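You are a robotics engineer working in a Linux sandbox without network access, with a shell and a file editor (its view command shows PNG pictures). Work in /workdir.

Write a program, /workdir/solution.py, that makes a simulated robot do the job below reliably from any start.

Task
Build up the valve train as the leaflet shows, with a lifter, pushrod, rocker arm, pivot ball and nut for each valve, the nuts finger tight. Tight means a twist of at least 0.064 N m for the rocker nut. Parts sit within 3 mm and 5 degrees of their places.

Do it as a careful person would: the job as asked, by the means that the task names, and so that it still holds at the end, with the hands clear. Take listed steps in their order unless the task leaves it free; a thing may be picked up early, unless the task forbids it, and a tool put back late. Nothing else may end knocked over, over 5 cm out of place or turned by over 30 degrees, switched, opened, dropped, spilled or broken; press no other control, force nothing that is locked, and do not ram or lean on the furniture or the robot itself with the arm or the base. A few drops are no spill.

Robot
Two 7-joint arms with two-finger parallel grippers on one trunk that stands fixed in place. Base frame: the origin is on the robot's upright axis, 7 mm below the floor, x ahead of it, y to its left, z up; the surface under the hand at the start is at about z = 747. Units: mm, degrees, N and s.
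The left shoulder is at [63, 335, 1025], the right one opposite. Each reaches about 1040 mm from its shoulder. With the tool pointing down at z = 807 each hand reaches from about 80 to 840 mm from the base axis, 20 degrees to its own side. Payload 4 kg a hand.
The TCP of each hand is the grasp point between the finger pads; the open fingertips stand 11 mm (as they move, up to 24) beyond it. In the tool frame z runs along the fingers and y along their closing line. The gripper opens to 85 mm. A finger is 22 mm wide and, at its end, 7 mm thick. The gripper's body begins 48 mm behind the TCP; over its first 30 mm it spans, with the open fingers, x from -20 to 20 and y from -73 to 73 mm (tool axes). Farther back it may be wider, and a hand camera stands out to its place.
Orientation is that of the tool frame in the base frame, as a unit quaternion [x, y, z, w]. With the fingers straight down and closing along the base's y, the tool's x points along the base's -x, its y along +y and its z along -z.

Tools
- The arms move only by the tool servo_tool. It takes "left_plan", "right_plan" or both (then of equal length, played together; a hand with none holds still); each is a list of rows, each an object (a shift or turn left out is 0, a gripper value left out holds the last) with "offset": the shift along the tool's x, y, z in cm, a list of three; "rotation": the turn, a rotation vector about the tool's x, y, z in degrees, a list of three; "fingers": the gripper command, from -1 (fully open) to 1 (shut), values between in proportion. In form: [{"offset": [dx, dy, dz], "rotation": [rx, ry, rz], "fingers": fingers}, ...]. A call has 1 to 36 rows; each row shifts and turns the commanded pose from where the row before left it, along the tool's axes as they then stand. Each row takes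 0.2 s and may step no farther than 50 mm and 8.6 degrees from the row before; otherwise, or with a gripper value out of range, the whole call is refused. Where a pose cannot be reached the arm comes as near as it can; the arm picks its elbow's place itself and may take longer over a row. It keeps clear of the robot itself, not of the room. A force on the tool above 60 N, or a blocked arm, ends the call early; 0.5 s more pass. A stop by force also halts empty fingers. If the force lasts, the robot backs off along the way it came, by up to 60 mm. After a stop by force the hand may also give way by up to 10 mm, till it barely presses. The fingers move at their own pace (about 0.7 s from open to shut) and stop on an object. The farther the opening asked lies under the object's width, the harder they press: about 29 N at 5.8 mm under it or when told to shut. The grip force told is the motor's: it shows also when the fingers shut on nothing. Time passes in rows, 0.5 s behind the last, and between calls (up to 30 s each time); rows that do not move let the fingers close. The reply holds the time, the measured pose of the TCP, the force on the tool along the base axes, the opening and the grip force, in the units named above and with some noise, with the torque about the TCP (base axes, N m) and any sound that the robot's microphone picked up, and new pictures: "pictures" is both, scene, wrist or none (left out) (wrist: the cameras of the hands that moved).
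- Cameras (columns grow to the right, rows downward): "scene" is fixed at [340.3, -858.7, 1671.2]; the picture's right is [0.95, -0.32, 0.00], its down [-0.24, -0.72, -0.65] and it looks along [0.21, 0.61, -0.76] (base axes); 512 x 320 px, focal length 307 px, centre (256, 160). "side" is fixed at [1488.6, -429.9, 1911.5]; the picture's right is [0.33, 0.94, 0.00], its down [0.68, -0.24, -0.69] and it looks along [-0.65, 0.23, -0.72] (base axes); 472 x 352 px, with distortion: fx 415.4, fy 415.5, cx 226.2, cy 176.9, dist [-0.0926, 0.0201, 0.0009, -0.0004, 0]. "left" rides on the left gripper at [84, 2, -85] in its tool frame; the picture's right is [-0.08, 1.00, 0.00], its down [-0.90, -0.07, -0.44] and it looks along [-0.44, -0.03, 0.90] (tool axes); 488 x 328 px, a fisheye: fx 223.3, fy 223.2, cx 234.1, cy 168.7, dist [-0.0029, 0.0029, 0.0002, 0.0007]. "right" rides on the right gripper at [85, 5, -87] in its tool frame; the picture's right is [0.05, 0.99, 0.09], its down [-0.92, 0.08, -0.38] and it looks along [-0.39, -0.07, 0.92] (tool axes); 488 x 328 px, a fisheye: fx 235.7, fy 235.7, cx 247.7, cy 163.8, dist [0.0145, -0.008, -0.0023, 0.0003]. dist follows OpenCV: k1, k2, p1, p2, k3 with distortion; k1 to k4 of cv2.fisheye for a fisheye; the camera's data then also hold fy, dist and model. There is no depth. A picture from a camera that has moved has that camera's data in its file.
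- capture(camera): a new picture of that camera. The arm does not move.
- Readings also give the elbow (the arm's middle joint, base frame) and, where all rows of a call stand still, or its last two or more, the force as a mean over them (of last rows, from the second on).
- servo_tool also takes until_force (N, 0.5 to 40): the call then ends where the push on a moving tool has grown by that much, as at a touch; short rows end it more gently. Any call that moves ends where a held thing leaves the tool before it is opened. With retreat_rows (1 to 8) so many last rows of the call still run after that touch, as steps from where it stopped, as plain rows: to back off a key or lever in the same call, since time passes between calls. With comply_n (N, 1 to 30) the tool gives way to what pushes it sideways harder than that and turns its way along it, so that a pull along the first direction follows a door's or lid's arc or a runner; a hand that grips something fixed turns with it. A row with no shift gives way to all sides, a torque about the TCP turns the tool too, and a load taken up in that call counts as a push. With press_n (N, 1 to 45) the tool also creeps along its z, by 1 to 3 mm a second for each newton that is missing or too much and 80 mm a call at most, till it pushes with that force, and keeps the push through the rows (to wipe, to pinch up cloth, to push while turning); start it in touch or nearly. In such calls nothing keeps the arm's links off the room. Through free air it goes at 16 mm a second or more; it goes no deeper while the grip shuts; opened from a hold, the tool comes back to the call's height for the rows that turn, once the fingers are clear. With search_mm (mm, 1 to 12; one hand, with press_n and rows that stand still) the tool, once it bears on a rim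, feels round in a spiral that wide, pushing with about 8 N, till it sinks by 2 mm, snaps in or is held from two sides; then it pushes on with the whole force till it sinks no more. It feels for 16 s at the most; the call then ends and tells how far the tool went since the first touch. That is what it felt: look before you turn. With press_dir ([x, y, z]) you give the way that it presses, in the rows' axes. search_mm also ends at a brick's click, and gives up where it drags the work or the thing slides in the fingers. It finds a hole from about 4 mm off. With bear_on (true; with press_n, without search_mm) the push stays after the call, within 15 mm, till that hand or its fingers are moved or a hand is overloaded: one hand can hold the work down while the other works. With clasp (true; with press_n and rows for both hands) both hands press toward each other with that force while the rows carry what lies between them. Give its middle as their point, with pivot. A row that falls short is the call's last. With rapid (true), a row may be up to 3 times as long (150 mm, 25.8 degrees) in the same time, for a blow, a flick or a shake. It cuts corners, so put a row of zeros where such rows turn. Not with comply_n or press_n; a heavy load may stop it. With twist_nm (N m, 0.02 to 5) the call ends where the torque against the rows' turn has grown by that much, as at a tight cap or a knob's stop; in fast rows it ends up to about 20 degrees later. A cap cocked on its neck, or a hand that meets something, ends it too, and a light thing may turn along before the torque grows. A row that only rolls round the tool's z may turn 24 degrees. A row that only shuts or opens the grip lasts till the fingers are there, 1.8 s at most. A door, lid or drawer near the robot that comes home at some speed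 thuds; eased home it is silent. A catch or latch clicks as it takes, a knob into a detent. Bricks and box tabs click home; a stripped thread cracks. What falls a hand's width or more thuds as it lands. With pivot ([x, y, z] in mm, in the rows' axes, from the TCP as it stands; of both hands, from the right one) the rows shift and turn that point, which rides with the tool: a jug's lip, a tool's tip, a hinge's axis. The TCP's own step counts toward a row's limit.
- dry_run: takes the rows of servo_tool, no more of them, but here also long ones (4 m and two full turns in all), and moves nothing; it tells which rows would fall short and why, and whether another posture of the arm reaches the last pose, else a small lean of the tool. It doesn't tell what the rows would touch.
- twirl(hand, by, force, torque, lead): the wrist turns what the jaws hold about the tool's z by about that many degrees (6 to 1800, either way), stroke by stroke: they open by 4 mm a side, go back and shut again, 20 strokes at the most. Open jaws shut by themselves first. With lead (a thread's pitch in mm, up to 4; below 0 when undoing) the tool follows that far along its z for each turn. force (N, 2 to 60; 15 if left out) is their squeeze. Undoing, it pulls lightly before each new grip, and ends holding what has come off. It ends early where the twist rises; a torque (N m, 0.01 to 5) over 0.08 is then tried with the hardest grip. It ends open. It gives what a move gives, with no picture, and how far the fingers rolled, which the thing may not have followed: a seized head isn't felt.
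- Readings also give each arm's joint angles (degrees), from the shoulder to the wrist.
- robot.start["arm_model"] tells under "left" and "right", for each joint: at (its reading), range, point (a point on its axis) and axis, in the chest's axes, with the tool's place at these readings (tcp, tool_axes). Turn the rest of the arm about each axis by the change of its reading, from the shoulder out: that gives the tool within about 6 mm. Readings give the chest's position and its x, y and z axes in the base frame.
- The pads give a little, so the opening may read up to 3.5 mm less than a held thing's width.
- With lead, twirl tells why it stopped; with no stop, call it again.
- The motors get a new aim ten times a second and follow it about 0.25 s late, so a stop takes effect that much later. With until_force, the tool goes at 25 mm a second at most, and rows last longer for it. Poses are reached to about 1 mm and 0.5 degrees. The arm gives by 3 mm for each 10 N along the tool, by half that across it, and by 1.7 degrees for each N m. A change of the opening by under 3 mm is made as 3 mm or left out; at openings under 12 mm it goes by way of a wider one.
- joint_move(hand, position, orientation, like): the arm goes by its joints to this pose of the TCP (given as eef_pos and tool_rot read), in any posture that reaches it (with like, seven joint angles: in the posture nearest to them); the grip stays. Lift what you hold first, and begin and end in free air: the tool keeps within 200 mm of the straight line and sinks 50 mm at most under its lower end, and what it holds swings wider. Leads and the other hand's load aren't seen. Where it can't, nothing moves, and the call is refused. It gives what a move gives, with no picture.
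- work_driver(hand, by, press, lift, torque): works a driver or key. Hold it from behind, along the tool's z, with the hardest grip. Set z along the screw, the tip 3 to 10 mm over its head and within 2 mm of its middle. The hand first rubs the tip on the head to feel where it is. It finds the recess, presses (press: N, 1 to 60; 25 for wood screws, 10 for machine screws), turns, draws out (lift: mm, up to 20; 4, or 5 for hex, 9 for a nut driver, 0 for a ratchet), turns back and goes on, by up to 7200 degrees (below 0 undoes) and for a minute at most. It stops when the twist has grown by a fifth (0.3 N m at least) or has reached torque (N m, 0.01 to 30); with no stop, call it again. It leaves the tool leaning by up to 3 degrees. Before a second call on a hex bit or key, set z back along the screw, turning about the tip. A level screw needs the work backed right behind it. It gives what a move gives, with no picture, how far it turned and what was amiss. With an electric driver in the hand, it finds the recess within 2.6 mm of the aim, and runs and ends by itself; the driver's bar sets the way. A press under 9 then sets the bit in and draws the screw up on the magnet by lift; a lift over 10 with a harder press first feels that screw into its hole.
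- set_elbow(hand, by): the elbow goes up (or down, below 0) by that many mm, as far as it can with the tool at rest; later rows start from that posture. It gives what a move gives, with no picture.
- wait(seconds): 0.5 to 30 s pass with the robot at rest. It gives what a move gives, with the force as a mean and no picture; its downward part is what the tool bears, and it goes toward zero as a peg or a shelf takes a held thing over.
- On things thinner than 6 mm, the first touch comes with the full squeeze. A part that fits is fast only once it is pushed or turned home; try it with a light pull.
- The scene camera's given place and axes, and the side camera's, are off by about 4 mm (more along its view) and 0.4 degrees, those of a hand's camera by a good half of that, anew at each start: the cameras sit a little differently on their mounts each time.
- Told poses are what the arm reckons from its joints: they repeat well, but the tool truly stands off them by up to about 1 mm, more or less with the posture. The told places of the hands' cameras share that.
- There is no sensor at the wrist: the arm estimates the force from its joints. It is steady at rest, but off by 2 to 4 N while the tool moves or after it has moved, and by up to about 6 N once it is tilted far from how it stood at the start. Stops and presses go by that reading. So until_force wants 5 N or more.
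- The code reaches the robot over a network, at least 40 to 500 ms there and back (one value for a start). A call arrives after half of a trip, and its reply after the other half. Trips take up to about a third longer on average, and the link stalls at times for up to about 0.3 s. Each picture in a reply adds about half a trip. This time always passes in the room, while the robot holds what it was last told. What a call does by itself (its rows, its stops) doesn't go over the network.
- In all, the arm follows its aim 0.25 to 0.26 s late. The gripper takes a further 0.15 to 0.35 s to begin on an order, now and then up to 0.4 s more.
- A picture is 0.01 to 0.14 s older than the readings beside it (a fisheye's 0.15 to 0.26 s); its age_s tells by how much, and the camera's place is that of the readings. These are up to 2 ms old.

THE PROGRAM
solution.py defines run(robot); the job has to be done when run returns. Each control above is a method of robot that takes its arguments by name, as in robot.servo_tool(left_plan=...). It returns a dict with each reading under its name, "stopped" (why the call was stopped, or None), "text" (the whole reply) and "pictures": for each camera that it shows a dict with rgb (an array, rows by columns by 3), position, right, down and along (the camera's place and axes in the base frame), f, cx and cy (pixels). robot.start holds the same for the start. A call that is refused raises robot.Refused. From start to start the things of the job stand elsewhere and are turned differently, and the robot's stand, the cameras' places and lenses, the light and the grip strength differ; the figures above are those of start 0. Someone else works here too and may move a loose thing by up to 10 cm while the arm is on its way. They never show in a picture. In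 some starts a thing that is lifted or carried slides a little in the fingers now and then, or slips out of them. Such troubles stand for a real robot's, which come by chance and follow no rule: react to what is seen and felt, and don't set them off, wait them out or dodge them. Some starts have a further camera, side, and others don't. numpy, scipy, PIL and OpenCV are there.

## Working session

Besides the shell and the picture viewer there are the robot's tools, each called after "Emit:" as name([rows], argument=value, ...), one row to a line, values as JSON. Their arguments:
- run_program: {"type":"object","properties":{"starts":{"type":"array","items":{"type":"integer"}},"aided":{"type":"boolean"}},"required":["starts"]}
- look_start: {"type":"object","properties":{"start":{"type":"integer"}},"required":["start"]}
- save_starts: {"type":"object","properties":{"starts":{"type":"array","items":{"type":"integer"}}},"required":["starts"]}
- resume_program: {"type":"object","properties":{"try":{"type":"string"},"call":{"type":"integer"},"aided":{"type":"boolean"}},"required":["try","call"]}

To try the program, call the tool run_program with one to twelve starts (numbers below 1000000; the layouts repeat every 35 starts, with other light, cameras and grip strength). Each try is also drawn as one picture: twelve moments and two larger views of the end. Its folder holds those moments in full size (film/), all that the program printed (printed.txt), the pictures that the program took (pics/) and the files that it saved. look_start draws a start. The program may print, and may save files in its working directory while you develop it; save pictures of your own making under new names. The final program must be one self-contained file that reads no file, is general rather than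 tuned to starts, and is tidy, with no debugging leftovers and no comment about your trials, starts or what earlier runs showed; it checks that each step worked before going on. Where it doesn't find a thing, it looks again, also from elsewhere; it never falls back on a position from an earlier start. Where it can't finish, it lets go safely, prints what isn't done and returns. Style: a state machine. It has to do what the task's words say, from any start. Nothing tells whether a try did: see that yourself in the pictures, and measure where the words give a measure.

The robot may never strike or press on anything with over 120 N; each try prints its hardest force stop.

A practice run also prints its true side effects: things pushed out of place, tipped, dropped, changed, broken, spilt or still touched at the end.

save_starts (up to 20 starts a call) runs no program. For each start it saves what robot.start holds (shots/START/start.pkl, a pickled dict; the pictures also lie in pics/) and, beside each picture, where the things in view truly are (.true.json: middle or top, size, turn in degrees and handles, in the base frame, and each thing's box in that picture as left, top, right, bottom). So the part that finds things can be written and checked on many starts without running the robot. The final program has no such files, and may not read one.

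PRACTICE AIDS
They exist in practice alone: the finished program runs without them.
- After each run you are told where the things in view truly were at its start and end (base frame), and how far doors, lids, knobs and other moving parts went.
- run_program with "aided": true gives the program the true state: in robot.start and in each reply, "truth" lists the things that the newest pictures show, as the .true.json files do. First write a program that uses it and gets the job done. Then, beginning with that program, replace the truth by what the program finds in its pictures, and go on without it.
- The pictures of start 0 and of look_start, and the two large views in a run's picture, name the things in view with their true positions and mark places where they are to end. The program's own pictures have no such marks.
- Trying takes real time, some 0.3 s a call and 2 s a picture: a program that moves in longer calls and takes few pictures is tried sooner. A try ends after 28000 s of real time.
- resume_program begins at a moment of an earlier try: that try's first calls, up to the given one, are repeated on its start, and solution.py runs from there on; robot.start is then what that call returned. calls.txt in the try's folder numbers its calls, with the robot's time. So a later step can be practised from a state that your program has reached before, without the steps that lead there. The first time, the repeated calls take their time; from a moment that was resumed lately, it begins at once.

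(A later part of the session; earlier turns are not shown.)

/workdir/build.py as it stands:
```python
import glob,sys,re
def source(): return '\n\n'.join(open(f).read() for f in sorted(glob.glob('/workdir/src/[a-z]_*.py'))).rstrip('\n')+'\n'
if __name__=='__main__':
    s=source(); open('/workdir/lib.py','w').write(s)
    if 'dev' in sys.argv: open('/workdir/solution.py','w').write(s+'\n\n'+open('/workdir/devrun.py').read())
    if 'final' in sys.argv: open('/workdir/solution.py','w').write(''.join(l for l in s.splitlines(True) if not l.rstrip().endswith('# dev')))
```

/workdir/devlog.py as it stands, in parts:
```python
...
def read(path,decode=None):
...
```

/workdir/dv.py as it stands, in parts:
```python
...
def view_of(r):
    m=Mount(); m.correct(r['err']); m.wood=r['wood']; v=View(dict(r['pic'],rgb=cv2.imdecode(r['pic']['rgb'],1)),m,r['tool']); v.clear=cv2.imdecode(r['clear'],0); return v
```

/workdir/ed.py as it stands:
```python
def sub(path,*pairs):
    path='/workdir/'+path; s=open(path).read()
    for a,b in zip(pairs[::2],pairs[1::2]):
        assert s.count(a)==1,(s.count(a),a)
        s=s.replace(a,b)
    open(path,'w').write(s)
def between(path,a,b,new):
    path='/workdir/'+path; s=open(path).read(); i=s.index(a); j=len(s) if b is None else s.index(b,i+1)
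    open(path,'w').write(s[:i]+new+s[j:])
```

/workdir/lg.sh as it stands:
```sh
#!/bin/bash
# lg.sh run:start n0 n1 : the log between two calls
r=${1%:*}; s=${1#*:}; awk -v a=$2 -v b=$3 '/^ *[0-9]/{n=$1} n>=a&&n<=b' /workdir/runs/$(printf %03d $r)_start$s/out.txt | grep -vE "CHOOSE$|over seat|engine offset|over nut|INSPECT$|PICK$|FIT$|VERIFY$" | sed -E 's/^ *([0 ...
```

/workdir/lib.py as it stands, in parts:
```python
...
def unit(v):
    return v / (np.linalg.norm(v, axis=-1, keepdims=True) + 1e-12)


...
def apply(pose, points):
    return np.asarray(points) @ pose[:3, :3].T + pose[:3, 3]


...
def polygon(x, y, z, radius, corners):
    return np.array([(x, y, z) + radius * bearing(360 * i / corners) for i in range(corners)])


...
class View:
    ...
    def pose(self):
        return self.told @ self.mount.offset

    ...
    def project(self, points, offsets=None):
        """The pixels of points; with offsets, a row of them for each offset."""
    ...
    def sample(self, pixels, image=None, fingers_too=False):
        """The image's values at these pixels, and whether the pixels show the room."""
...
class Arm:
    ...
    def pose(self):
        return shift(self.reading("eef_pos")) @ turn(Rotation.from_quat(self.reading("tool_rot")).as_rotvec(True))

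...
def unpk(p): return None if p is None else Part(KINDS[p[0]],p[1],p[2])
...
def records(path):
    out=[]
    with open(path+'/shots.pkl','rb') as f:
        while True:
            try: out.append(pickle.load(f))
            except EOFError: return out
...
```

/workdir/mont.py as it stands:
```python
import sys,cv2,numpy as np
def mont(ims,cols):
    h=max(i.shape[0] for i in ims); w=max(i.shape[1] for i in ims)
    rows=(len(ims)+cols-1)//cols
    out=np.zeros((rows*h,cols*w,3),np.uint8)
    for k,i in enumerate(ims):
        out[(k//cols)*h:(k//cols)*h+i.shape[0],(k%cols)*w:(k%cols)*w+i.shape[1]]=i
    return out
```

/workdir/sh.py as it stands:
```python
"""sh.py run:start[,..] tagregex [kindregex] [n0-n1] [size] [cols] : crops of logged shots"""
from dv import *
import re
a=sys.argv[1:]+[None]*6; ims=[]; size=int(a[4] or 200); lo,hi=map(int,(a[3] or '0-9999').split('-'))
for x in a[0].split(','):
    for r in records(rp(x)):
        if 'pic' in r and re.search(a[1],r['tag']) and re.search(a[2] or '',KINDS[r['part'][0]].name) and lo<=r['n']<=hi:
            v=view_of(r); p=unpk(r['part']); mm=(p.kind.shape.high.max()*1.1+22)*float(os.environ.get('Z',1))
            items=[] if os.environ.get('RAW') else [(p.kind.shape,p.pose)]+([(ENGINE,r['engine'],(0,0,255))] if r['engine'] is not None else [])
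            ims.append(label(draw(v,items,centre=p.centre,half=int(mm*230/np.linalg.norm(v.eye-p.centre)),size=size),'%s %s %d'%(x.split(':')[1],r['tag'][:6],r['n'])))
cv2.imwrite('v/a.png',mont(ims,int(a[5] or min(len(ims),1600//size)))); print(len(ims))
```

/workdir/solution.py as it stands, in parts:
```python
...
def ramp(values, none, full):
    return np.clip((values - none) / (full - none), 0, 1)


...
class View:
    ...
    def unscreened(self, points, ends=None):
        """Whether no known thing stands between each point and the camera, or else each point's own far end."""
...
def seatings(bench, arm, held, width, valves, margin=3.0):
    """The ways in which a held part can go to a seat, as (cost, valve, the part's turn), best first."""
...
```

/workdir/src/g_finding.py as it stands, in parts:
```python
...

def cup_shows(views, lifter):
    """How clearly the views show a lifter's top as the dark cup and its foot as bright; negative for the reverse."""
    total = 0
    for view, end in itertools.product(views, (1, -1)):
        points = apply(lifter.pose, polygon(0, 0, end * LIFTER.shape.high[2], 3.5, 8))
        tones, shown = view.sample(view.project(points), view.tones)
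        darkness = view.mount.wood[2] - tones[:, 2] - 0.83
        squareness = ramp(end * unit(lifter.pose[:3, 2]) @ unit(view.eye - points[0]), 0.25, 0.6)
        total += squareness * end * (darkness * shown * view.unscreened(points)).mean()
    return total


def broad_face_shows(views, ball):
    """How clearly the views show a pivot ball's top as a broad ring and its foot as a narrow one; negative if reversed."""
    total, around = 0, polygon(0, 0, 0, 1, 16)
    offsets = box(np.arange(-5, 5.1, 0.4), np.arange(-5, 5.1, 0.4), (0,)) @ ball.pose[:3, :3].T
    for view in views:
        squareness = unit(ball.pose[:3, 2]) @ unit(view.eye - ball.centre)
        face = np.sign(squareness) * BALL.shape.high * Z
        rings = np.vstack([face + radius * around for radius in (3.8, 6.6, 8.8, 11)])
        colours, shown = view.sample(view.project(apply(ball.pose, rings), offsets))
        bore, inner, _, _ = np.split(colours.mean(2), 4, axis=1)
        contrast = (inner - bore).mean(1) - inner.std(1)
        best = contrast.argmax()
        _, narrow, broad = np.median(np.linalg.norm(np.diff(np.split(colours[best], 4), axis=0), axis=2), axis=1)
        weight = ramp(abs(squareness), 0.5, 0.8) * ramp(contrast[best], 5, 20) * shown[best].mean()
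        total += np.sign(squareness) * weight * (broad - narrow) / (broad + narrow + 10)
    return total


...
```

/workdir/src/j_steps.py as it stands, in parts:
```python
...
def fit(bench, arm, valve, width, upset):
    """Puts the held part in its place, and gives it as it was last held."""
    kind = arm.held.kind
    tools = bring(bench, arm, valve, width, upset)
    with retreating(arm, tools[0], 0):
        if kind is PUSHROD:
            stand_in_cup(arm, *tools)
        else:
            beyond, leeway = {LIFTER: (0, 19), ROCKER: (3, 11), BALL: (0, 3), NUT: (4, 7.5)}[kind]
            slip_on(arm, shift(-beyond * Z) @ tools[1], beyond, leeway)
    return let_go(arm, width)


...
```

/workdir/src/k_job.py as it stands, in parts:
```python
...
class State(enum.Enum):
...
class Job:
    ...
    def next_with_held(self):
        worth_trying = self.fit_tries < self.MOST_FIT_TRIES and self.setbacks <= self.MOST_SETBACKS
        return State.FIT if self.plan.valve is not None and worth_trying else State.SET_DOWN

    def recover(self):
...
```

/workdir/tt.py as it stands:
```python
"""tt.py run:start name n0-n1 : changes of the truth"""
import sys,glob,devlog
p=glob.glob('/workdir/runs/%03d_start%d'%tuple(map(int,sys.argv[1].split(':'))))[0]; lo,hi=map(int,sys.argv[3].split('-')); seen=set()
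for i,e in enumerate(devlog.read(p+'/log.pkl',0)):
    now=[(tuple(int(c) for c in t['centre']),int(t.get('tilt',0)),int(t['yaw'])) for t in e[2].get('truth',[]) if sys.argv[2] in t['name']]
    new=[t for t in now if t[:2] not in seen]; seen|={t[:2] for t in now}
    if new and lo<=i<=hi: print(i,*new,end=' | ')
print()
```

```bash
cd /workdir && ./lg.sh 26:37 890 940 140; echo; ./lg.sh 26:40 235 300 140; python tt.py 26:40 lifter 235-300 | cut -c1-900
```

```text
892 inspect pivot ball [ 619.2 -237.2 735.7] 0.50 [(([-4. , 0.9, 1.6]), 1.12)]
892 ends 1.14 2
892 plan r c19 p-6 r4 w18 o15 v1
897 hover [0.4 0.7 0. ] 1.17
902 touch 2.3 -0.9 False
904 gap 16.8 of 18.2 [ 2.7 1.1 -0.4]
909 in hand [-0. 0.] 0.0 0.58
911 lowered [ 0. 0.5 11. ] [0.8 0.2 0.6]
912 searched [ 2.2 -0.6 3.9] [ 2.7 1.1 -0.2] it sank and bears again, or is held fro
913 searched [ 1.4 -0.8 3.7] [ 2.1 0.8 -0.2] it sank and bears again, or is held fro
FIT: the pivot ball does not go down
915 RECOVER
919 in hand [-0. 0.] 0.0 0.45
922 lowered [ 0.1 -0.3 10.3] [2.8 0. 1. ]
923 searched [2.1 0.4 3.5] [3.2 0.4 1.8] it sank and bears again, or is held fro
924 searched [ 1.4 -0.2 3. ] [3. 1.3 0.1] it sank and bears again, or is held fro
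FIT: the pivot ball does not go down
926 RECOVER
930 in hand [-0.6 0. ] 0.0 0.44
933 lowered [ 0.4 -0.3 9.5] [ 1.9 -0.3 0.8]
934 searched [ 2.2 -0.1 2.9] [ 2.1 -1. 0.4] it sank and bears again, or is held fro
937 seated 0.99 [-0.4 -0.7 0.2] [-0. 0.1 -0. ]

235 hover [-0.6 0.4 -0. ] 1.02
240 touch 2.8 0.4 False
242 gap 22.9 of 22.8 [ 1.9 -0.2 -0.5]
250 in hand [-0.6 0. ] 0.0 1.07
253 lowered [-1. 0.2 0.1] [0.8 0.4 0.8]
256 seated 0.40 [ 0.1 0.3 -0.8] [0.1 0.2 0.1]
260 seated 0.55 [-1.3 -0.3 -1. ] [ 0.1 -0.6 -0. ]
264 seated 0.44 [-1.1 0.3 -0.9] [-0.2 -0.5 -0. ]
VERIFY: the lifter does not show in its place
264 REGRIP
269 touch 43.8 0.0 False
271 gap 22.9 of 22.8 [0.5 1.1 1.5]
FIT: no free way for the right hand
272 RECOVER
FIT: no free way for the right hand
274 RECOVER
FIT: no free way for the right hand
276 RECOVER
278 SET_DOWN
294 inspect lifter [ 434.8 -554.6 753.6] 0.70 [(([ -7.5, -4.5, -10.1]), 1.2)]
242 ((418, 67, 746), 80, -112) | 243 ((417, 66, 755), 80, -112) | 244 ((417, 66, 816), 80, -112) | 245 ((426, 37, 821), 85, -76) | 246 ((431, 13, 827), 109, 4) | 247 ((435, -10, 836), 141, 65) | 248 ((440, -27, 851), 176, 92) | 249 ((473, -40, 833), 177, 93) | 251 ((473, -38, 832), 176, 92) | 252 ((473, -38, 813), 177, 92) | 253 ((473, -38, 795), 178, 92) | 271 ((472, -38, 787), 180, 88) | 272 ((472, -39, 822), 180, 88) | 273 ((472, -38, 821), 180, 88) | 274 ((472, -39, 851), 180, 88) | 275 ((472, -38, 851), 180, 88) | 276 ((471, -39, 882), 180, 88) | 277 ((471, -38, 881), 180, 88) | 278 ((471, -38, 912), 180, 88) | 279 ((438, -27, 930), 180, 88) | 280 ((441, -196, 930), 138, 31) | 281 ((364, -345, 953), 100, -76) | 282 ((427, -428, 956), 74, 170) | 283 ((428, -560, 941), 67, 115) | 284 ((428, -559, 762), 67, 115) | 285 ((428, -560, 755), 67, 115) | 287 ((427, -559, 755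), 67, 115) | 288 
```

```bash
cd /workdir && ./lg.sh 26:40 215 236 140; RAW=1 python sh.py 26:40 'inspect|hover|ends' lifter 215-236 300 5; grep -h -B1 ' ends ' runs/026*/out.txt | grep -A1 'inspect lifter' | grep ends | awk '{print $5"/"$6}' | sort -n | tr '\n' ' '
```

```text
216 seated -0.15 [ 0.1 -0. 0. ] [0. 0. 0.]
222 inspect lifter [418.4 66.3 747.1] 0.91 [(([ 0.3, -0.2, 0.1]), 1.15)]
229 ends -0.04 4
229 plan r c20 p+35 r0 w23 o16 v2
235 hover [-0.6 0.4 -0. ] 1.02
5
-0.99/4 -0.89/4 -0.04/4 1.74/4 1.81/2 1.86/4 1.96/2 1.98/2 1.99/2 2.04/2 2.05/2 2.06/2 2.08/2 2.09/2 2.10/2 2.11/2 2.12/2 2.12/2 2.13/2 2.20/2 2.20/2 2.22/2 2.23/2 2.24/2 2.24/2 2.24/2 2.28/2 2.30/2 2.30/2 2.32/2 2.32/2 2.32/2 2.33/2 2.34/2 2.36/2 2.37/2 2.38/2 2.40/2 2.41/2 2.42/2 2.47/2 2.53/2 2.55/2 2.56/2 2.56/2 2.57/2 2.59/2 2.62/2 2.65/2 2.69/2 2.70/2 2.72/2 2.76/2 2.79/2 
```

View /workdir/v/a.png

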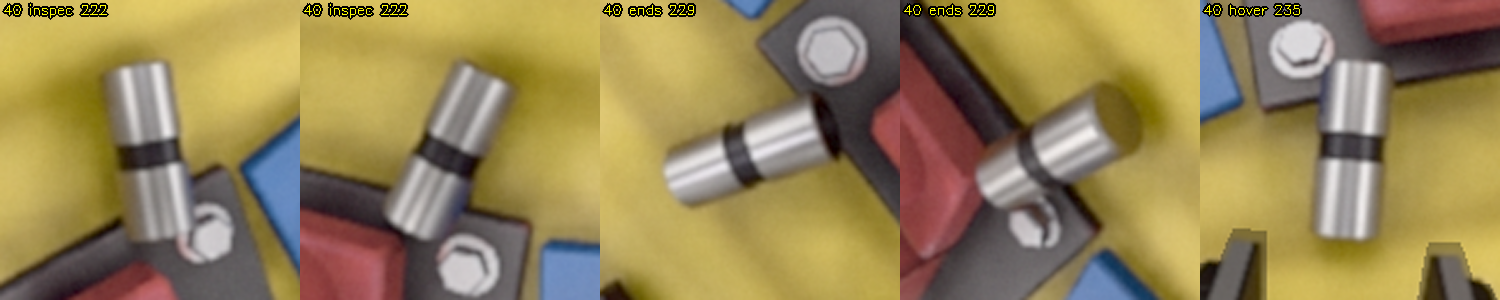

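```bash
cd /workdir && cat > t63.py <<'E'
from dv import *
import collections
out=collections.defaultdict(list)
for p in sorted(glob.glob('/workdir/runs/02[0-6]*_start*')):
    if not os.path.exists(p+'/shots.pkl'): continue
    for r in records(p):
        if r['tag'] in('ends','seated') and r['part'][0]==0:
            v=view_of(r); q=unpk(r['part']); up=unit(q.pose[:3,2])[2]
            for end in 1,-1:
                pts=apply(q.pose,polygon(0,0,end*LIFTER.shape.high[2],3.5,8)); t,s=v.sample(v.project(pts),v.tones)
                sq=end*unit(q.pose[:3,2])@unit(v.eye-pts[0])
                if sq>.15 and s.all(): out[(r['tag'],abs(up)>.8)].append((round(float((v.mount.wood[2]-t[:,2]).mean()),2),round(float(sq),2),os.path.basename(p).replace('_start',':'),r['n']))
for k,v in out.items():
    v.sort(); print(k,len(v), v[:8] if k[1] else [a[:2] for a in v], np.percentile([a[0] for a in v],[5,50,95]))
E
python t63.py
```

```text
('seated', np.True_) 344 [(0.16, 0.77, '026:33', 179), (0.28, 0.77, '026:33', 161), (0.31, 0.77, '023:5', 165), (0.31, 0.77, '026:33', 188), (0.33, 0.77, '023:5', 176), (0.34, 0.78, '026:29', 237), (0.34, 0.79, '026:32', 166), (0.35, 0.79, '026:32', 160)] [0.42 1.58 2.27]
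('ends', np.True_) 98 [(1.67, 0.88, '026:35', 92), (1.74, 0.94, '026:38', 121), (1.75, 0.88, '026:37', 67), (1.75, 0.89, '026:32', 62), (1.79, 0.78, '026:33', 247), (1.79, 0.88, '026:35', 63), (1.79, 0.88, '026:35', 92), (1.79, 0.89, '026:33', 218)] [1.79 1.97 2.24]
('ends', np.False_) 10 [(0.62, 0.67), (0.65, 0.58), (0.75, 0.67), (0.79, 0.62), (1.22, 0.56), (1.73, 0.66), (2.06, 0.64), (2.19, 0.23), (2.25, 0.65), (2.49, 0.62)] [0.63 1.48 2.38]
```

```bash
cd /workdir && cat >> t63.py <<'E'
print([a for a in out[('seated',True)] if .75<a[0]<1.35]); print([a for a in out[('ends',False)] if 1<a[0]<1.5])
E
python t63.py | tail -2
```

```text
[(0.76, 0.77, '023:0', 167), (0.76, 0.81, '023:10', 154), (0.77, 0.77, '023:3', 165), (0.77, 0.77, '026:40', 212), (0.78, 0.77, '023:2', 167), (0.79, 0.77, '023:0', 345), (0.79, 0.78, '023:2', 342), (0.8, 0.57, '023:3', 355), (0.81, 0.79, '023:2', 156), (0.82, 0.69, '023:3', 375), (0.82, 0.77, '023:0', 171), (0.82, 0.79, '023:10', 155), (0.82, 0.82, '023:2', 171), (0.82, 0.94, '022:24', 219), (0.84, 0.79, '023:2', 170), (0.84, 0.83, '023:3', 364), (0.85, 0.78, '023:2', 340), (0.85, 0.78, '023:2', 348), (0.85, 0.78, '026:44', 161), (0.85, 0.78, '026:44', 164), (0.86, 0.57, '023:3', 537), (0.86, 0.77, '023:0', 350), (0.86, 0.77, '023:2', 153), (0.86, 0.78, '023:0', 343), (0.86, 0.83, '023:3', 157), (0.87, 0.78, '023:0', 154), (0.87, 0.78, '026:40', 208), (0.87, 0.81, '023:0', 162), (0.87, 0.82, '023:2', 157), (0.88, 0.56, '023:0', 148), (0.88, 0.78, '026:44', 158), (0.89, 0.77, '023:0', 161), (0.89, 0.79, '023:0', 340), (0.9, 0.77, '023:2', 337), (0.9, 0.79, '023:2', 163), (0.91, 0.77, '026:44', 176), (0.91, 0.77, '026:44', 179), (0.92, 0.78, '026:44', 167), (0.93, 0.51, '023:2', 333), (0.93, 0.56, '023:0', 337), (0.94, 0.77, '023:2', 160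), (0.94, 0.82, '023:2', 164), (0.94, 0.83, '023:3', 546), (0.95, 0.77, '026:44', 174), (0.99, 0.51, '023:2', 148), (0.99, 0.78, '026:44', 170), (1.01, 0.78, '023:0', 158), (1.01, 0.79, '023:0', 151), (1.02, 0.81, '023:0', 155), (1.07, 0.97, '023:9', 331), (1.12, 0.77, '020:30', 197), (1.13, 0.69, '020:30', 227), (1.14, 0.67, '020:30', 192), (1.24, 0.97, '023:9', 149), (1.25, 0.64, '020:30', 259), (1.26, 0.98, '023:10', 331), (1.3, 0.98, '023:10', 149), (1.31, 0.66, '022:14', 190), (1.32, 0.71, '022:30', 169)]
[(1.22, 0.56, '026:44', 288)]
```

```bash
cd /workdir && RAW=1 python sh.py 26:44 'ends' lifter 280-290 300 5;  ./lg.sh 26:44 280 290
```

```text
2
288 ends -0.89 4
288 plan l c91 p+47 r15 w22 o6 v3
```

View /workdir/v/a.png

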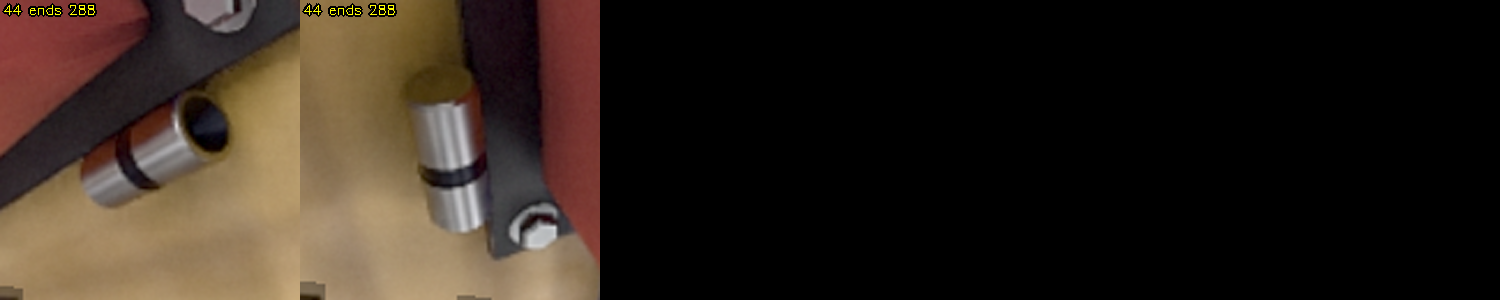

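```bash
cd /workdir && cat > e1.py <<'E'
from ed import *
between('src/g_finding.py','def cup_shows','def broad_face','''def cup_shows(views, lifter):
    """How clearly the views show a lifter's top as the dark cup and its foot as bright; negative for the reverse.

    A foot that faces sideways mirrors the table, and is less bright than one that mirrors the ceiling.
    """
    total, axis = 0, unit(lifter.pose[:3, 2])
    for view, end in itertools.product(views, (1, -1)):
        points = apply(lifter.pose, polygon(0, 0, end * LIFTER.shape.high[2], 3.5, 8))
        tones, shown = view.sample(view.project(points), view.tones)
        darkness = view.mount.wood[2] - tones[:, 2] - np.interp(abs(axis[2]), (0.3, 1), (1.45, 0.83))
        squareness = ramp(end * axis @ unit(view.eye - points[0]), 0.12, 0.55)
        total += squareness * end * (darkness * shown * view.unscreened(points)).mean()
    return total


''')
sub('src/j_steps.py','BALL: (0, 3)','BALL: (0, 5)')
sub('src/k_job.py','''        worth_trying = self.fit_tries < self.MOST_FIT_TRIES and self.setbacks <= self.MOST_SETBACKS
        return State.FIT if self.plan.valve is not None and worth_trying else State.SET_DOWN
''','''        """Whether to try once more to fit the held part, or to lay it down."""
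        arm, plan = self.arm, self.plan
        if plan.valve is None or self.fit_tries >= self.MOST_FIT_TRIES or self.setbacks > self.MOST_SETBACKS:
            return State.SET_DOWN
        return State.FIT if any(seatings(self.bench, arm, arm.held, plan.width, [plan.valve], 1.0)) else State.SET_DOWN
''')
E
python e1.py; python build.py dev; python -c "import ast;ast.parse(open('solution.py').read())"; df -h /workdir | tail -1; du -sh runs
```

```text
/dev/vda        252G   11G   71G  14% /
9.0G	runs
```

Emit:
run_program(starts=[32,36,39,41,42,43,46,47,48,49,50,51], aided=true)

```text
start 32: the program ran to its end; ended at 2596 s after 881 calls; force stops 0; side effects: none; picture: runs/027_start32/film.png
truly, at the start (base frame, mm): hydraulic lifter middle [502.0, 148.0, 781.0], turned -106.0 degrees; pushrod middle [575.0, 348.0, 829.0], turned -98.0 degrees; pressed rocker arm middle [598.0, 36.0, 762.0], turned -163.0 degrees; pivot ball middle [375.0, -30.0, 754.0], turned -41.0 degrees; hydraulic lifter middle [664.0, 42.0, 773.0], turned 109.0 degrees; pushrod middle [568.0, 298.0, 829.0], turned -98.0 degrees; pressed rocker arm middle [696.0, -282.0, 757.0], turned 14.0 degrees; pivot ball middle [558.0, -434.0, 754.0], turned -96.0 degrees; hydraulic lifter middle [284.0, -34.0, 773.0], turned 107.0 degrees; pushrod middle [561.0, 248.0, 829.0], turned -98.0 degrees; pressed rocker arm middle [371.0, -446.0, 757.0], turned -75.0 degrees; pivot ball middle [469.0, -179.0, 757.0], turned 3.0 degrees; hydraulic lifter middle [408.0, 435.0, 773.0], turned -120.0 degrees; pushrod middle [554.0, 198.0, 829.0], turned -98.0 degrees; pressed rocker arm middle [467.0, -231.0, 767.0], turned -59.0 degrees; pivot ball middle [559.0, -153.0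, 754.0], turned 167.0 degrees
truly, at the end (base frame, mm): hydraulic lifter middle [445.0, -32.0, 802.0], turned -8.0 degrees; pushrod middle [468.0, -82.0, 888.0], turned 81.0 degrees; pressed rocker arm middle [499.0, 85.0, 957.0], turned -85.0 degrees; pivot ball middle [500.0, 33.0, 956.0], turned 170.0 degrees; hydraulic lifter middle [440.0, 27.0, 802.0], turned 177.0 degrees; pushrod middle [463.0, -30.0, 888.0], turned -138.0 degrees; pressed rocker arm middle [511.0, -25.0, 957.0], turned -85.0 degrees; pivot ball middle [511.0, -79.0, 956.0], turned -52.0 degrees; hydraulic lifter middle [435.0, 79.0, 802.0], turned -55.0 degrees; pushrod middle [458.0, 29.0, 888.0], turned 92.0 degrees; pressed rocker arm middle [514.0, -78.0, 957.0], turned -85.0 degrees; pivot ball middle [495.0, 85.0, 956.0], turned -108.0 degrees; hydraulic lifter middle [450.0, -84.0, 802.0], turned -30.0 degrees; pushrod middle [453.0, 80.0, 888.0], turned 95.0 degrees; pressed rocker arm middle [506.0, 33.0, 957.0], turned -85.0 degrees; pivot ball middle [505.0, -26.0, 956.0], turned -103.0 degrees

start 36: the program ran to its end; ended at 2167 s after 764 calls; force stops 0; side effects: none; picture: runs/027_start36/film.png
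truly, at the start (base frame, mm): hydraulic lifter middle [359.0, 43.0, 763.0], turned -109.0 degrees; pushrod middle [459.0, 307.0, 817.0], turned -84.0 degrees; pressed rocker arm middle [604.0, -505.0, 748.0], turned -163.0 degrees; hydraulic lifter middle [588.0, -12.0, 763.0], turned 50.0 degrees; pushrod middle [464.0, 258.0, 817.0], turned -84.0 degrees; pressed rocker arm middle [458.0, -546.0, 748.0], turned -23.0 degrees; pivot ball middle [276.0, -375.0, 744.0], turned -15.0 degrees; hydraulic lifter middle [562.0, 260.0, 763.0], turned -176.0 degrees; pushrod middle [469.0, 210.0, 817.0], turned -84.0 degrees; pressed rocker arm middle [254.0, -227.0, 748.0], turned -169.0 degrees; pivot ball middle [344.0, -205.0, 744.0], turned -101.0 degrees; hydraulic lifter middle [532.0, 192.0, 763.0], turned -70.0 degrees; pushrod middle [474.0, 161.0, 817.0], turned -84.0 degrees; pressed rocker arm middle [471.0, -256.0, 755.0], turned 81.0 degrees; pivot ball middle [397.0, -235.0, 752.0], turned -158.0 degrees; rocker nut middle [276.0, -555.0, 747.0], turned 116.0 degrees
truly, at the end (base frame, mm):

start 39: the program ran to its end; ended at 3729 s after 1347 calls; force stops 0; side effects: none; picture: runs/027_start39/film.png
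truly, at the start (base frame, mm): hydraulic lifter middle [568.0, 161.0, 773.0], turned 117.0 degrees; pushrod middle [477.0, 324.0, 829.0], turned -95.0 degrees; pressed rocker arm middle [644.0, -316.0, 756.0], turned -38.0 degrees; pivot ball middle [355.0, -267.0, 763.0], turned -15.0 degrees; hydraulic lifter middle [517.0, 231.0, 773.0], turned -21.0 degrees; pushrod middle [473.0, 273.0, 829.0], turned -95.0 degrees; pressed rocker arm middle [362.0, -409.0, 767.0], turned -59.0 degrees; pivot ball middle [590.0, -143.0, 753.0], turned 34.0 degrees; hydraulic lifter middle [281.0, -84.0, 773.0], turned -22.0 degrees; pushrod middle [469.0, 221.0, 829.0], turned -95.0 degrees; pressed rocker arm middle [462.0, -507.0, 756.0], turned 98.0 degrees; pivot ball middle [326.0, -146.0, 753.0], turned 7.0 degrees; hydraulic lifter middle [248.0, 122.0, 773.0], turned 11.0 degrees; pushrod middle [464.0, 170.0, 829.0], turned -95.0 degrees; pressed rocker arm middle [280.0, -318.0, 756.0], turned -101.0 degrees; pivot ball middle [569.0, -403.0, 763.0], turned -3.0 degrees
truly, at the end (base frame, mm): hydraulic lifter middle [407.0, -90.0, 802.0], turned -121.0 degrees; pushrod middle [422.0, 24.0, 889.0], turned 123.0 degrees; pressed rocker arm middle [472.0, -28.0, 960.0], turned -88.0 degrees; pivot ball middle [470.0, -141.0, 960.0], turned -11.0 degrees; hydraulic lifter middle [408.0, -143.0, 802.0], turned -153.0 degrees; pushrod middle [425.0, -89.0, 889.0], turned 74.0 degrees; pressed rocker arm middle [477.0, -139.0, 960.0], turned -79.0 degrees; pivot ball middle [467.0, -28.0, 959.0], turned -113.0 degrees; hydraulic lifter middle [403.0, 23.0, 802.0], turned -9.0 degrees; pushrod middle [427.0, -143.0, 889.0], turned 91.0 degrees; pressed rocker arm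 middle [470.0, 25.0, 960.0], turned -88.0 degrees; pivot ball middle [469.0, -88.0, 959.0], turned 52.0 degrees; hydraulic lifter middle [405.0, -30.0, 802.0], turned -166.0 degrees; pushrod middle [423.0, -29.0, 889.0], turned 109.0 degrees; pressed rocker arm middle [473.0, -88.0, 960.0], turned -88.0 degrees; rocker nut middle [465.0, 25.0, 978.0], turned -85.0 degrees

start 41: the program ran to its end; ended at 3615 s after 1265 calls; force stops 0; side effects: vt nut1 on the floor; picture: runs/027_start41/film.png
truly, at the start (base frame, mm): hydraulic lifter middle [574.0, 667.0, 765.0], turned 79.0 degrees; pushrod middle [502.0, 633.0, 823.0], turned -82.0 degrees; pressed rocker arm middle [331.0, 186.0, 748.0], turned -159.0 degrees; pivot ball middle [543.0, 83.0, 744.0], turned -83.0 degrees; hydraulic lifter middle [336.0, 304.0, 765.0], turned -127.0 degrees; pushrod middle [509.0, 581.0, 823.0], turned -82.0 degrees; pressed rocker arm middle [687.0, -26.0, 748.0], turned 123.0 degrees; pivot ball middle [356.0, -190.0, 744.0], turned 84.0 degrees; hydraulic lifter middle [456.0, 384.0, 773.0], turned 76.0 degrees; pushrod middle [515.0, 528.0, 823.0], turned -82.0 degrees; pressed rocker arm middle [528.0, -199.0, 748.0], turned 55.0 degrees; pivot ball middle [688.0, 264.0, 744.0], turned -90.0 degrees; hydraulic lifter middle [296.0, 656.0, 765.0], turned -95.0 degrees; pushrod middle [522.0, 476.0, 823.0], turned -82.0 degrees; pressed rocker arm middle [413.0, 122.0, 755.0], turned -123.0 degrees; pivot ball middle [675.0, 190.0, 744.0], turned -130.0 degrees
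truly, at the end (base frame, mm): hydraulic lifter middle [452.0, 167.0, 794.0], turned 30.0 degrees; pushrod middle [471.0, 169.0, 884.0], turned -55.0 degrees; pressed rocker arm middle [512.0, 289.0, 957.0], turned -86.0 degrees; pivot ball middle [501.0, 343.0, 957.0], turned 9.0 degrees; hydraulic lifter middle [442.0, 283.0, 794.0], turned 24.0 degrees; pushrod middle [466.0, 224.0, 884.0], turned 93.0 degrees; pressed rocker arm middle [507.0, 344.0, 957.0], turned -85.0 degrees; pivot ball middle [505.0, 288.0, 956.0], turned 157.0 degrees; hydraulic lifter middle [438.0, 338.0, 794.0], turned 106.0 degrees; pushrod middle [461.0, 285.0, 884.0], turned -57.0 degrees; pressed rocker arm middle [519.0, 172.0, 957.0], turned -85.0 degrees; pivot ball middle [515.0, 172.0, 957.0], turned -113.0 degrees; hydraulic lifter middle [447.0, 222.0, 794.0], turned -179.0 degrees; pushrod middle [457.0, 340.0, 885.0], turned 110.0 degrees; pressed rocker arm middle [517.0, 227.0, 957.0], turned -85.0 degrees; pivot ball middle [511.0, 227.0, 956.0], turned -133.0 degrees

start 42: the program ran to its end; ended at 4135 s after 1371 calls; force stops 0; side effects: none; picture: runs/027_start42/film.png
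truly, at the start (base frame, mm): hydraulic lifter middle [567.0, -16.0, 785.0], turned -132.0 degrees; pushrod middle [696.0, 206.0, 835.0], turned -92.0 degrees; pressed rocker arm middle [815.0, -302.0, 759.0], turned -31.0 degrees; pivot ball middle [402.0, -284.0, 756.0], turned -133.0 degrees; hydraulic lifter middle [493.0, -47.0, 761.0], turned -99.0 degrees; pushrod middle [694.0, 153.0, 835.0], turned -92.0 degrees; pressed rocker arm middle [421.0, -474.0, 765.0], turned -134.0 degrees; pivot ball middle [464.0, -411.0, 766.0], turned 80.0 degrees; hydraulic lifter middle [714.0, 177.0, 787.0], turned -11.0 degrees; pushrod middle [691.0, 100.0, 835.0], turned -92.0 degrees; pressed rocker arm middle [500.0, -644.0, 759.0], turned -148.0 degrees; pivot ball middle [655.0, -466.0, 766.0], turned -74.0 degrees; hydraulic lifter middle [486.0, 111.0, 776.0], turned 50.0 degrees; pushrod middle [689.0, 47.0, 835.0], turned -92.0 degrees; pressed rocker arm middle [658.0, -565.0, 770.0], turned -175.0 degrees; pivot ball middle [477.0, -155.0, 756.0], turned -111.0 degrees
truly, at the end (base frame, mm): hydraulic lifter middle [562.0, -127.0, 806.0], turned -87.0 degrees; pushrod middle [581.0, -129.0, 896.0], turned -113.0 degrees; pressed rocker arm middle [639.0, -80.0, 969.0], turned -97.0 degrees; pivot ball middle [617.0, -195.0, 969.0], turned -153.0 degrees; hydraulic lifter middle [569.0, -72.0, 806.0], turned 103.0 degrees; pushrod middle [588.0, -74.0, 896.0], turned -112.0 degrees; pressed rocker arm middle [631.0, -135.0, 969.0], turned -97.0 degrees; pivot ball middle [611.0, -250.0, 969.0], turned 60.0 degrees; hydraulic lifter middle [548.0, -242.0, 806.0], turned 54.0 degrees; pushrod middle [574.0, -190.0, 897.0], turned -109.0 degrees; pressed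 rocker arm middle [618.0, -250.0, 969.0], turned -97.0 degrees; pivot ball middle [632.0, -80.0, 969.0], turned 25.0 degrees; hydraulic lifter middle [555.0, -188.0, 806.0], turned -48.0 degrees; pushrod middle [567.0, -245.0, 896.0], turned -95.0 degrees; pressed rocker arm middle [623.0, -196.0, 969.0], turned -97.0 degrees; pivot ball middle [625.0, -134.0, 969.0], turned 144.0 degrees

start 43: the program ran to its end; ended at 2774 s after 1026 calls; force stops 0; side effects: none; picture: runs/027_start43/film.png
truly, at the start (base frame, mm): hydraulic lifter middle [573.0, 188.0, 758.0], turned -48.0 degrees; pushrod middle [489.0, 178.0, 815.0], turned -76.0 degrees; pressed rocker arm middle [493.0, -372.0, 752.0], turned 150.0 degrees; pivot ball middle [585.0, -263.0, 747.0], turned -73.0 degrees; hydraulic lifter middle [354.0, -141.0, 758.0], turned 93.0 degrees; pushrod middle [491.0, 126.0, 815.0], turned -78.0 degrees; pressed rocker arm middle [327.0, -577.0, 742.0], turned 29.0 degrees; pivot ball middle [554.0, -456.0, 749.0], turned -6.0 degrees; hydraulic lifter middle [311.0, -67.0, 758.0], turned 5.0 degrees; pushrod middle [515.0, 79.0, 815.0], turned -76.0 degrees; pressed rocker arm middle [325.0, -444.0, 743.0], turned -105.0 degrees; pivot ball middle [291.0, -363.0, 738.0], turned -135.0 degrees; hydraulic lifter middle [303.0, -144.0, 758.0], turned -163.0 degrees; pushrod middle [528.0, 29.0, 815.0], turned -76.0 degrees; pressed rocker arm middle [641.0, -330.0, 742.0], turned 5.0 degrees; pivot ball middle [351.0, -652.0, 738.0], turned -119.0 degrees
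truly, at the end (base frame, mm): hydraulic lifter middle [436.0, -273.0, 787.0], turned 31.0 degrees; pushrod middle [460.0, -108.0, 875.0], turned -109.0 degrees; pressed rocker arm middle [505.0, -222.0, 945.0], turned -92.0 degrees; hydraulic lifter middle [440.0, -160.0, 787.0], turned 88.0 degrees; pushrod middle [458.0, -161.0, 874.0], turned -90.0 degrees; pressed rocker arm middle [510.0, -109.0, 945.0], turned -92.0 degrees; pivot ball middle [498.0, -275.0, 944.0], turned 18.0 degrees; hydraulic lifter middle [442.0, -107.0, 787.0], turned -10.0 degrees; pushrod middle [456.0, -220.0, 875.0], turned -111.0 degrees; pressed rocker arm middle [504.0, -275.0, 945.0], turned -92.0 degrees; pivot ball middle [499.0, -221.0, 944.0], turned -144.0 degrees; hydraulic lifter middle [438.0, -220.0, 787.0], turned 47.0 degrees; pushrod middle [455.0, -274.0, 874.0], turned -122.0 degrees; pressed rocker arm middle [506.0, -162.0, 945.0], turned -92.0 degrees; pivot ball middle [501.0, -162.0, 944.0], turned 57.0 degrees; rocker nut middle [498.0, -275.0, 963.0], turned 165.0 degrees

start 46: the program ran to its end; ended at 2544 s after 811 calls; force stops 0; side effects: none; picture: runs/027_start46/film.png
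truly, at the start (base frame, mm): hydraulic lifter middle [339.0, 330.0, 769.0], turned -140.0 degrees; pushrod middle [509.0, 363.0, 827.0], turned -95.0 degrees; pressed rocker arm middle [632.0, -293.0, 752.0], turned -29.0 degrees; pivot ball middle [556.0, -276.0, 759.0], turned -94.0 degrees; hydraulic lifter middle [557.0, 255.0, 769.0], turned 65.0 degrees; pushrod middle [505.0, 311.0, 827.0], turned -95.0 degrees; pressed rocker arm middle [374.0, 23.0, 757.0], turned 172.0 degrees; pivot ball middle [338.0, -311.0, 759.0], turned 73.0 degrees; hydraulic lifter middle [435.0, 131.0, 778.0], turned -160.0 degrees; pushrod middle [500.0, 258.0, 827.0], turned -95.0 degrees; pressed rocker arm middle [363.0, -130.0, 756.0], turned 49.0 degrees; pivot ball middle [458.0, -177.0, 752.0], turned -9.0 degrees; hydraulic lifter middle [559.0, 213.0, 769.0], turned -176.0 degrees; pushrod middle [496.0, 206.0, 827.0], turned -95.0 degrees; pressed rocker arm middle [287.0, -230.0, 752.0], turned -19.0 degrees; pivot ball middle [393.0, -221.0, 759.0], turned -7.0 degrees
truly, at the end (base frame, mm): hydraulic lifter middle [422.0, -37.0, 799.0], turned -35.0 degrees; pushrod middle [440.0, -93.0, 889.0], turned 68.0 degrees; pressed rocker arm middle [491.0, -93.0, 961.0], turned -91.0 degrees; pivot ball middle [483.0, -93.0, 961.0], turned -45.0 degrees; hydraulic lifter middle [421.0, -92.0, 799.0], turned -177.0 degrees; pushrod middle [441.0, -37.0, 889.0], turned 86.0 degrees; pressed rocker arm middle [493.0, 78.0, 961.0], turned -91.0 degrees; pivot ball middle [486.0, 23.0, 961.0], turned 119.0 degrees; hydraulic lifter middle [423.0, 24.0, 799.0], turned -63.0 degrees; pushrod middle [442.0, 24.0, 889.0], turned 85.0 degrees; pressed rocker arm middle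 [492.0, 23.0, 961.0], turned -91.0 degrees; pivot ball middle [487.0, 78.0, 961.0], turned -129.0 degrees; hydraulic lifter middle [424.0, 79.0, 799.0], turned -80.0 degrees; pushrod middle [443.0, 79.0, 889.0], turned 85.0 degrees; pressed rocker arm middle [492.0, -38.0, 961.0], turned -91.0 degrees; pivot ball middle [485.0, -38.0, 961.0], turned 25.0 degrees

start 47: the program ran to its end; ended at 3530 s after 1466 calls; force stops 0; side effects: vt lifter1 on the floor; picture: runs/027_start47/film.png
truly, at the start (base frame, mm): hydraulic lifter middle [589.0, -219.0, 775.0], turned 10.0 degrees; pushrod middle [562.0, -26.0, 822.0], turned -100.0 degrees; pressed rocker arm middle [681.0, -428.0, 751.0], turned 177.0 degrees; pivot ball middle [391.0, -243.0, 748.0], turned -35.0 degrees; hydraulic lifter middle [480.0, 58.0, 767.0], turned -151.0 degrees; pushrod middle [553.0, -75.0, 822.0], turned -100.0 degrees; pressed rocker arm middle [712.0, -761.0, 751.0], turned -134.0 degrees; pivot ball middle [503.0, -584.0, 758.0], turned -162.0 degrees; hydraulic lifter middle [356.0, -126.0, 767.0], turned -56.0 degrees; pushrod middle [545.0, -124.0, 822.0], turned -100.0 degrees; pressed rocker arm middle [619.0, -599.0, 761.0], turned 96.0 degrees; pivot ball middle [419.0, -729.0, 758.0], turned -134.0 degrees; hydraulic lifter middle [630.0, -129.0, 767.0], turned 66.0 degrees; pushrod middle [536.0, -174.0, 822.0], turned -100.0 degrees; pressed rocker arm middle [384.0, -606.0, 752.0], turned 128.0 degrees; pivot ball middle [430.0, -631.0, 758.0], turned 55.0 degrees
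truly, at the end (base frame, mm): hydraulic lifter middle [481.0, -446.0, 795.0], turned 161.0 degrees; pushrod middle [562.0, -26.0, 822.0], turned -100.0 degrees; pressed rocker arm middle [681.0, -428.0, 751.0], turned 177.0 degrees; pivot ball middle [391.0, -243.0, 748.0], turned -35.0 degrees; hydraulic lifter middle [264.0, 10.0, 13.0], turned -127.0 degrees; pushrod middle [553.0, -75.0, 822.0], turned -100.0 degrees; pressed rocker arm middle [712.0, -761.0, 751.0], turned -134.0 degrees; pivot ball middle [503.0, -584.0, 758.0], turned -162.0 degrees; hydraulic lifter middle [481.0, -394.0, 795.0], turned 163.0 degrees; pushrod middle [545.0, -124.0, 822.0], turned -100.0 degrees; pressed rocker arm middle [619.0, -599.0, 761.0], turned 96.0 degrees; pivot ball middle [419.0, -729.0, 758.0], turned -134.0 degrees; hydraulic lifter middle [480.0, -285.0, 795.0], turned -104.0 degrees; pushrod middle [536.0, -174.0, 822.0], turned -100.0 degrees; pressed rocker arm middle [384.0, -606.0, 752.0], turned 128.0 degrees; pivot ball middle [430.0, -631.0, 758.0], turned 55.0 degrees

start 48: the program ran to its end; ended at 2250 s after 829 calls; force stops 0; side effects: none; picture: runs/027_start48/film.png
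truly, at the start (base frame, mm): hydraulic lifter middle [616.0, 350.0, 773.0], turned -47.0 degrees; pushrod middle [724.0, 387.0, 820.0], turned -89.0 degrees; pressed rocker arm middle [892.0, -217.0, 746.0], turned 12.0 degrees; pivot ball middle [544.0, -90.0, 743.0], turned 7.0 degrees; hydraulic lifter middle [780.0, 325.0, 763.0], turned -1.0 degrees; pushrod middle [725.0, 335.0, 820.0], turned -89.0 degrees; pressed rocker arm middle [613.0, -244.0, 757.0], turned -172.0 degrees; pivot ball middle [500.0, -24.0, 743.0], turned 89.0 degrees; hydraulic lifter middle [565.0, -17.0, 763.0], turned -89.0 degrees; pushrod middle [725.0, 283.0, 820.0], turned -89.0 degrees; pressed rocker arm middle [645.0, -429.0, 746.0], turned 131.0 degrees; pivot ball middle [689.0, -350.0, 753.0], turned -147.0 degrees; hydraulic lifter middle [522.0, 68.0, 763.0], turned -24.0 degrees; pushrod middle [726.0, 230.0, 820.0], turned -89.0 degrees; pressed rocker arm middle [702.0, -205.0, 757.0], turned 1.0 degrees; pivot ball middle [769.0, -405.0, 746.0], turned -115.0 degrees
truly, at the end (base frame, mm): hydraulic lifter middle [623.0, -97.0, 792.0], turned 70.0 degrees; pushrod middle [643.0, 17.0, 881.0], turned -44.0 degrees; pressed rocker arm middle [692.0, 17.0, 953.0], turned -91.0 degrees; pivot ball middle [687.0, -43.0, 952.0], turned -63.0 degrees; hydraulic lifter middle [624.0, -43.0, 792.0], turned 139.0 degrees; pushrod middle [644.0, 72.0, 881.0], turned -106.0 degrees; pressed rocker arm middle [692.0, -44.0, 953.0], turned -90.0 degrees; pivot ball middle [687.0, 17.0, 952.0], turned 37.0 degrees; hydraulic lifter middle [625.0, 72.0, 792.0], turned -87.0 degrees; pushrod middle [643.0, -43.0, 881.0], turned -117.0 degrees; pressed rocker arm middle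 [693.0, -98.0, 953.0], turned -90.0 degrees; pivot ball middle [686.0, -97.0, 952.0], turned -108.0 degrees; hydraulic lifter middle [625.0, 18.0, 792.0], turned -134.0 degrees; pushrod middle [642.0, -97.0, 881.0], turned -106.0 degrees; pressed rocker arm middle [694.0, 72.0, 953.0], turned -91.0 degrees; pivot ball middle [687.0, 71.0, 952.0], turned -38.0 degrees

start 49: the program ran to its end; ended at 2498 s after 916 calls; force stops 0; side effects: none; picture: runs/027_start49/film.png
truly, at the start (base frame, mm): hydraulic lifter middle [489.0, 112.0, 766.0], turned -3.0 degrees; pushrod middle [709.0, 246.0, 826.0], turned -105.0 degrees; pressed rocker arm middle [487.0, -260.0, 749.0], turned -60.0 degrees; pivot ball middle [664.0, -248.0, 754.0], turned -48.0 degrees; hydraulic lifter middle [463.0, -129.0, 766.0], turned 145.0 degrees; pushrod middle [696.0, 194.0, 826.0], turned -105.0 degrees; pressed rocker arm middle [489.0, -439.0, 750.0], turned 125.0 degrees; pivot ball middle [813.0, -52.0, 745.0], turned -144.0 degrees; hydraulic lifter middle [435.0, 84.0, 766.0], turned 140.0 degrees; pushrod middle [682.0, 142.0, 826.0], turned -105.0 degrees; pressed rocker arm middle [536.0, -565.0, 749.0], turned -125.0 degrees; pivot ball middle [592.0, -325.0, 756.0], turned 26.0 degrees; hydraulic lifter middle [609.0, 20.0, 775.0], turned 111.0 degrees; pushrod middle [668.0, 89.0, 826.0], turned -105.0 degrees; pressed rocker arm middle [872.0, -323.0, 749.0], turned 179.0 degrees; pivot ball middle [686.0, -604.0, 745.0], turned -17.0 degrees
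truly, at the end (base frame, mm): hydraulic lifter middle [576.0, -38.0, 796.0], turned 137.0 degrees; pushrod middle [595.0, -35.0, 889.0], turned -134.0 degrees; pressed rocker arm middle [646.0, -30.0, 963.0], turned -84.0 degrees; pivot ball middle [646.0, -87.0, 962.0], turned 164.0 degrees; hydraulic lifter middle [581.0, -94.0, 796.0], turned 133.0 degrees; pushrod middle [601.0, -91.0, 888.0], turned -106.0 degrees; pressed rocker arm middle [658.0, -148.0, 963.0], turned -84.0 degrees; hydraulic lifter middle [588.0, -156.0, 796.0], turned -4.0 degrees; pushrod middle [608.0, -153.0, 888.0], turned -105.0 degrees; pressed rocker arm middle [666.0, -204.0, 963.0], turned -83.0 degrees; pivot ball middle [653.0, -149.0, 962.0], turned -18.0 degrees; hydraulic lifter middle [595.0, -212.0, 796.0], turned -168.0 degrees; pushrod middle [614.0, -210.0, 889.0], turned -115.0 degrees; pressed rocker arm middle [652.0, -86.0, 962.0], turned -82.0 degrees; pivot ball middle [659.0, -205.0, 962.0], turned 20.0 degrees; rocker nut middle [640.0, -31.0, 982.0], turned 144.0 degrees

start 50: the program ran to its end; ended at 2257 s after 755 calls; force stops 0; side effects: none; picture: runs/027_start50/film.png
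truly, at the start (base frame, mm): hydraulic lifter middle [576.0, 263.0, 761.0], turned -90.0 degrees; pushrod middle [535.0, 362.0, 813.0], turned -104.0 degrees; pressed rocker arm middle [623.0, 144.0, 746.0], turned -82.0 degrees; hydraulic lifter middle [595.0, 196.0, 761.0], turned -80.0 degrees; pushrod middle [523.0, 316.0, 813.0], turned -104.0 degrees; pressed rocker arm middle [306.0, -58.0, 746.0], turned -148.0 degrees; pivot ball middle [331.0, -154.0, 742.0], turned 42.0 degrees; hydraulic lifter middle [551.0, 490.0, 761.0], turned -166.0 degrees; pushrod middle [512.0, 270.0, 813.0], turned -104.0 degrees; pressed rocker arm middle [600.0, -425.0, 746.0], turned -167.0 degrees; pivot ball middle [372.0, -61.0, 742.0], turned -55.0 degrees; hydraulic lifter middle [329.0, 154.0, 761.0], turned -94.0 degrees; pushrod middle [500.0, 224.0, 813.0], turned -104.0 degrees; pressed rocker arm middle [309.0, -256.0, 746.0], turned 23.0 degrees; pivot ball middle [481.0, -191.0, 752.0], turned -146.0 degrees; rocker nut middle [382.0, 34.0, 745.0], turned -109.0 degrees
truly, at the end (base frame, mm): hydraulic lifter middle [452.0, 2.0, 787.0], turned 165.0 degrees; pushrod middle [467.0, -47.0, 868.0], turned 102.0 degrees; pressed rocker arm middle [516.0, 0.0, 934.0], turned -93.0 degrees; pivot ball middle [512.0, 55.0, 933.0], turned -118.0 degrees; hydraulic lifter middle [455.0, 57.0, 787.0], turned 114.0 degrees; pushrod middle [469.0, 1.0, 868.0], turned 127.0 degrees; pressed rocker arm middle [518.0, 55.0, 934.0], turned -92.0 degrees; pivot ball middle [509.0, -1.0, 933.0], turned 154.0 degrees; hydraulic lifter middle [450.0, -47.0, 787.0], turned -14.0 degrees; pushrod middle [472.0, 57.0, 868.0], turned 88.0 degrees; pressed rocker arm middle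 [520.0, 104.0, 934.0], turned -93.0 degrees; pivot ball middle [514.0, 105.0, 933.0], turned -24.0 degrees; hydraulic lifter middle [457.0, 107.0, 787.0], turned 92.0 degrees; pushrod middle [474.0, 106.0, 868.0], turned 91.0 degrees; pressed rocker arm middle [513.0, -50.0, 934.0], turned -92.0 degrees; pivot ball middle [506.0, -50.0, 933.0], turned -117.0 degrees

start 51: the program ran to its end; ended at 2352 s after 755 calls; force stops 0; side effects: none; picture: runs/027_start51/film.png
truly, at the start (base frame, mm): hydraulic lifter middle [412.0, 224.0, 771.0], turned -109.0 degrees; pushrod middle [559.0, 146.0, 827.0], turned -81.0 degrees; pressed rocker arm middle [517.0, -419.0, 765.0], turned -119.0 degrees; pivot ball middle [446.0, -580.0, 761.0], turned 33.0 degrees; hydraulic lifter middle [304.0, -111.0, 771.0], turned 157.0 degrees; pushrod middle [567.0, 95.0, 827.0], turned -81.0 degrees; pressed rocker arm middle [327.0, -344.0, 754.0], turned -89.0 degrees; pivot ball middle [404.0, -226.0, 759.0], turned -49.0 degrees; hydraulic lifter middle [393.0, 91.0, 771.0], turned 31.0 degrees; pushrod middle [575.0, 44.0, 827.0], turned -81.0 degrees; pressed rocker arm middle [341.0, -686.0, 754.0], turned -75.0 degrees; pivot ball middle [344.0, -454.0, 751.0], turned -35.0 degrees; hydraulic lifter middle [646.0, -235.0, 771.0], turned 98.0 degrees; pushrod middle [590.0, -13.0, 827.0], turned -141.0 degrees; pressed rocker arm middle [584.0, -604.0, 765.0], turned 39.0 degrees; pivot ball middle [455.0, -360.0, 759.0], turned -180.0 degrees
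truly, at the end (base frame, mm): hydraulic lifter middle [440.0, -184.0, 800.0], turned 113.0 degrees; pushrod middle [461.0, -131.0, 887.0], turned -92.0 degrees; pressed rocker arm middle [507.0, -187.0, 958.0], turned -93.0 degrees; pivot ball middle [496.0, -299.0, 957.0], turned 19.0 degrees; hydraulic lifter middle [437.0, -243.0, 800.0], turned -72.0 degrees; pushrod middle [458.0, -185.0, 887.0], turned -94.0 degrees; pressed rocker arm middle [510.0, -133.0, 958.0], turned -93.0 degrees; pivot ball middle [504.0, -133.0, 957.0], turned -54.0 degrees; hydraulic lifter middle [435.0, -297.0, 800.0], turned 134.0 degrees; pushrod middle [456.0, -244.0, 887.0], turned -93.0 degrees; pressed rocker arm middle [503.0, -300.0, 958.0], turned -93.0 degrees; pivot ball middle [498.0, -246.0, 957.0], turned -77.0 degrees; hydraulic lifter middle [442.0, -130.0, 800.0], turned -136.0 degrees; pushrod middle [453.0, -298.0, 887.0], turned 55.0 degrees; pressed rocker arm middle [503.0, -246.0, 958.0], turned -93.0 degrees; pivot ball middle [501.0, -186.0, 957.0], turned -115.0 degrees
```

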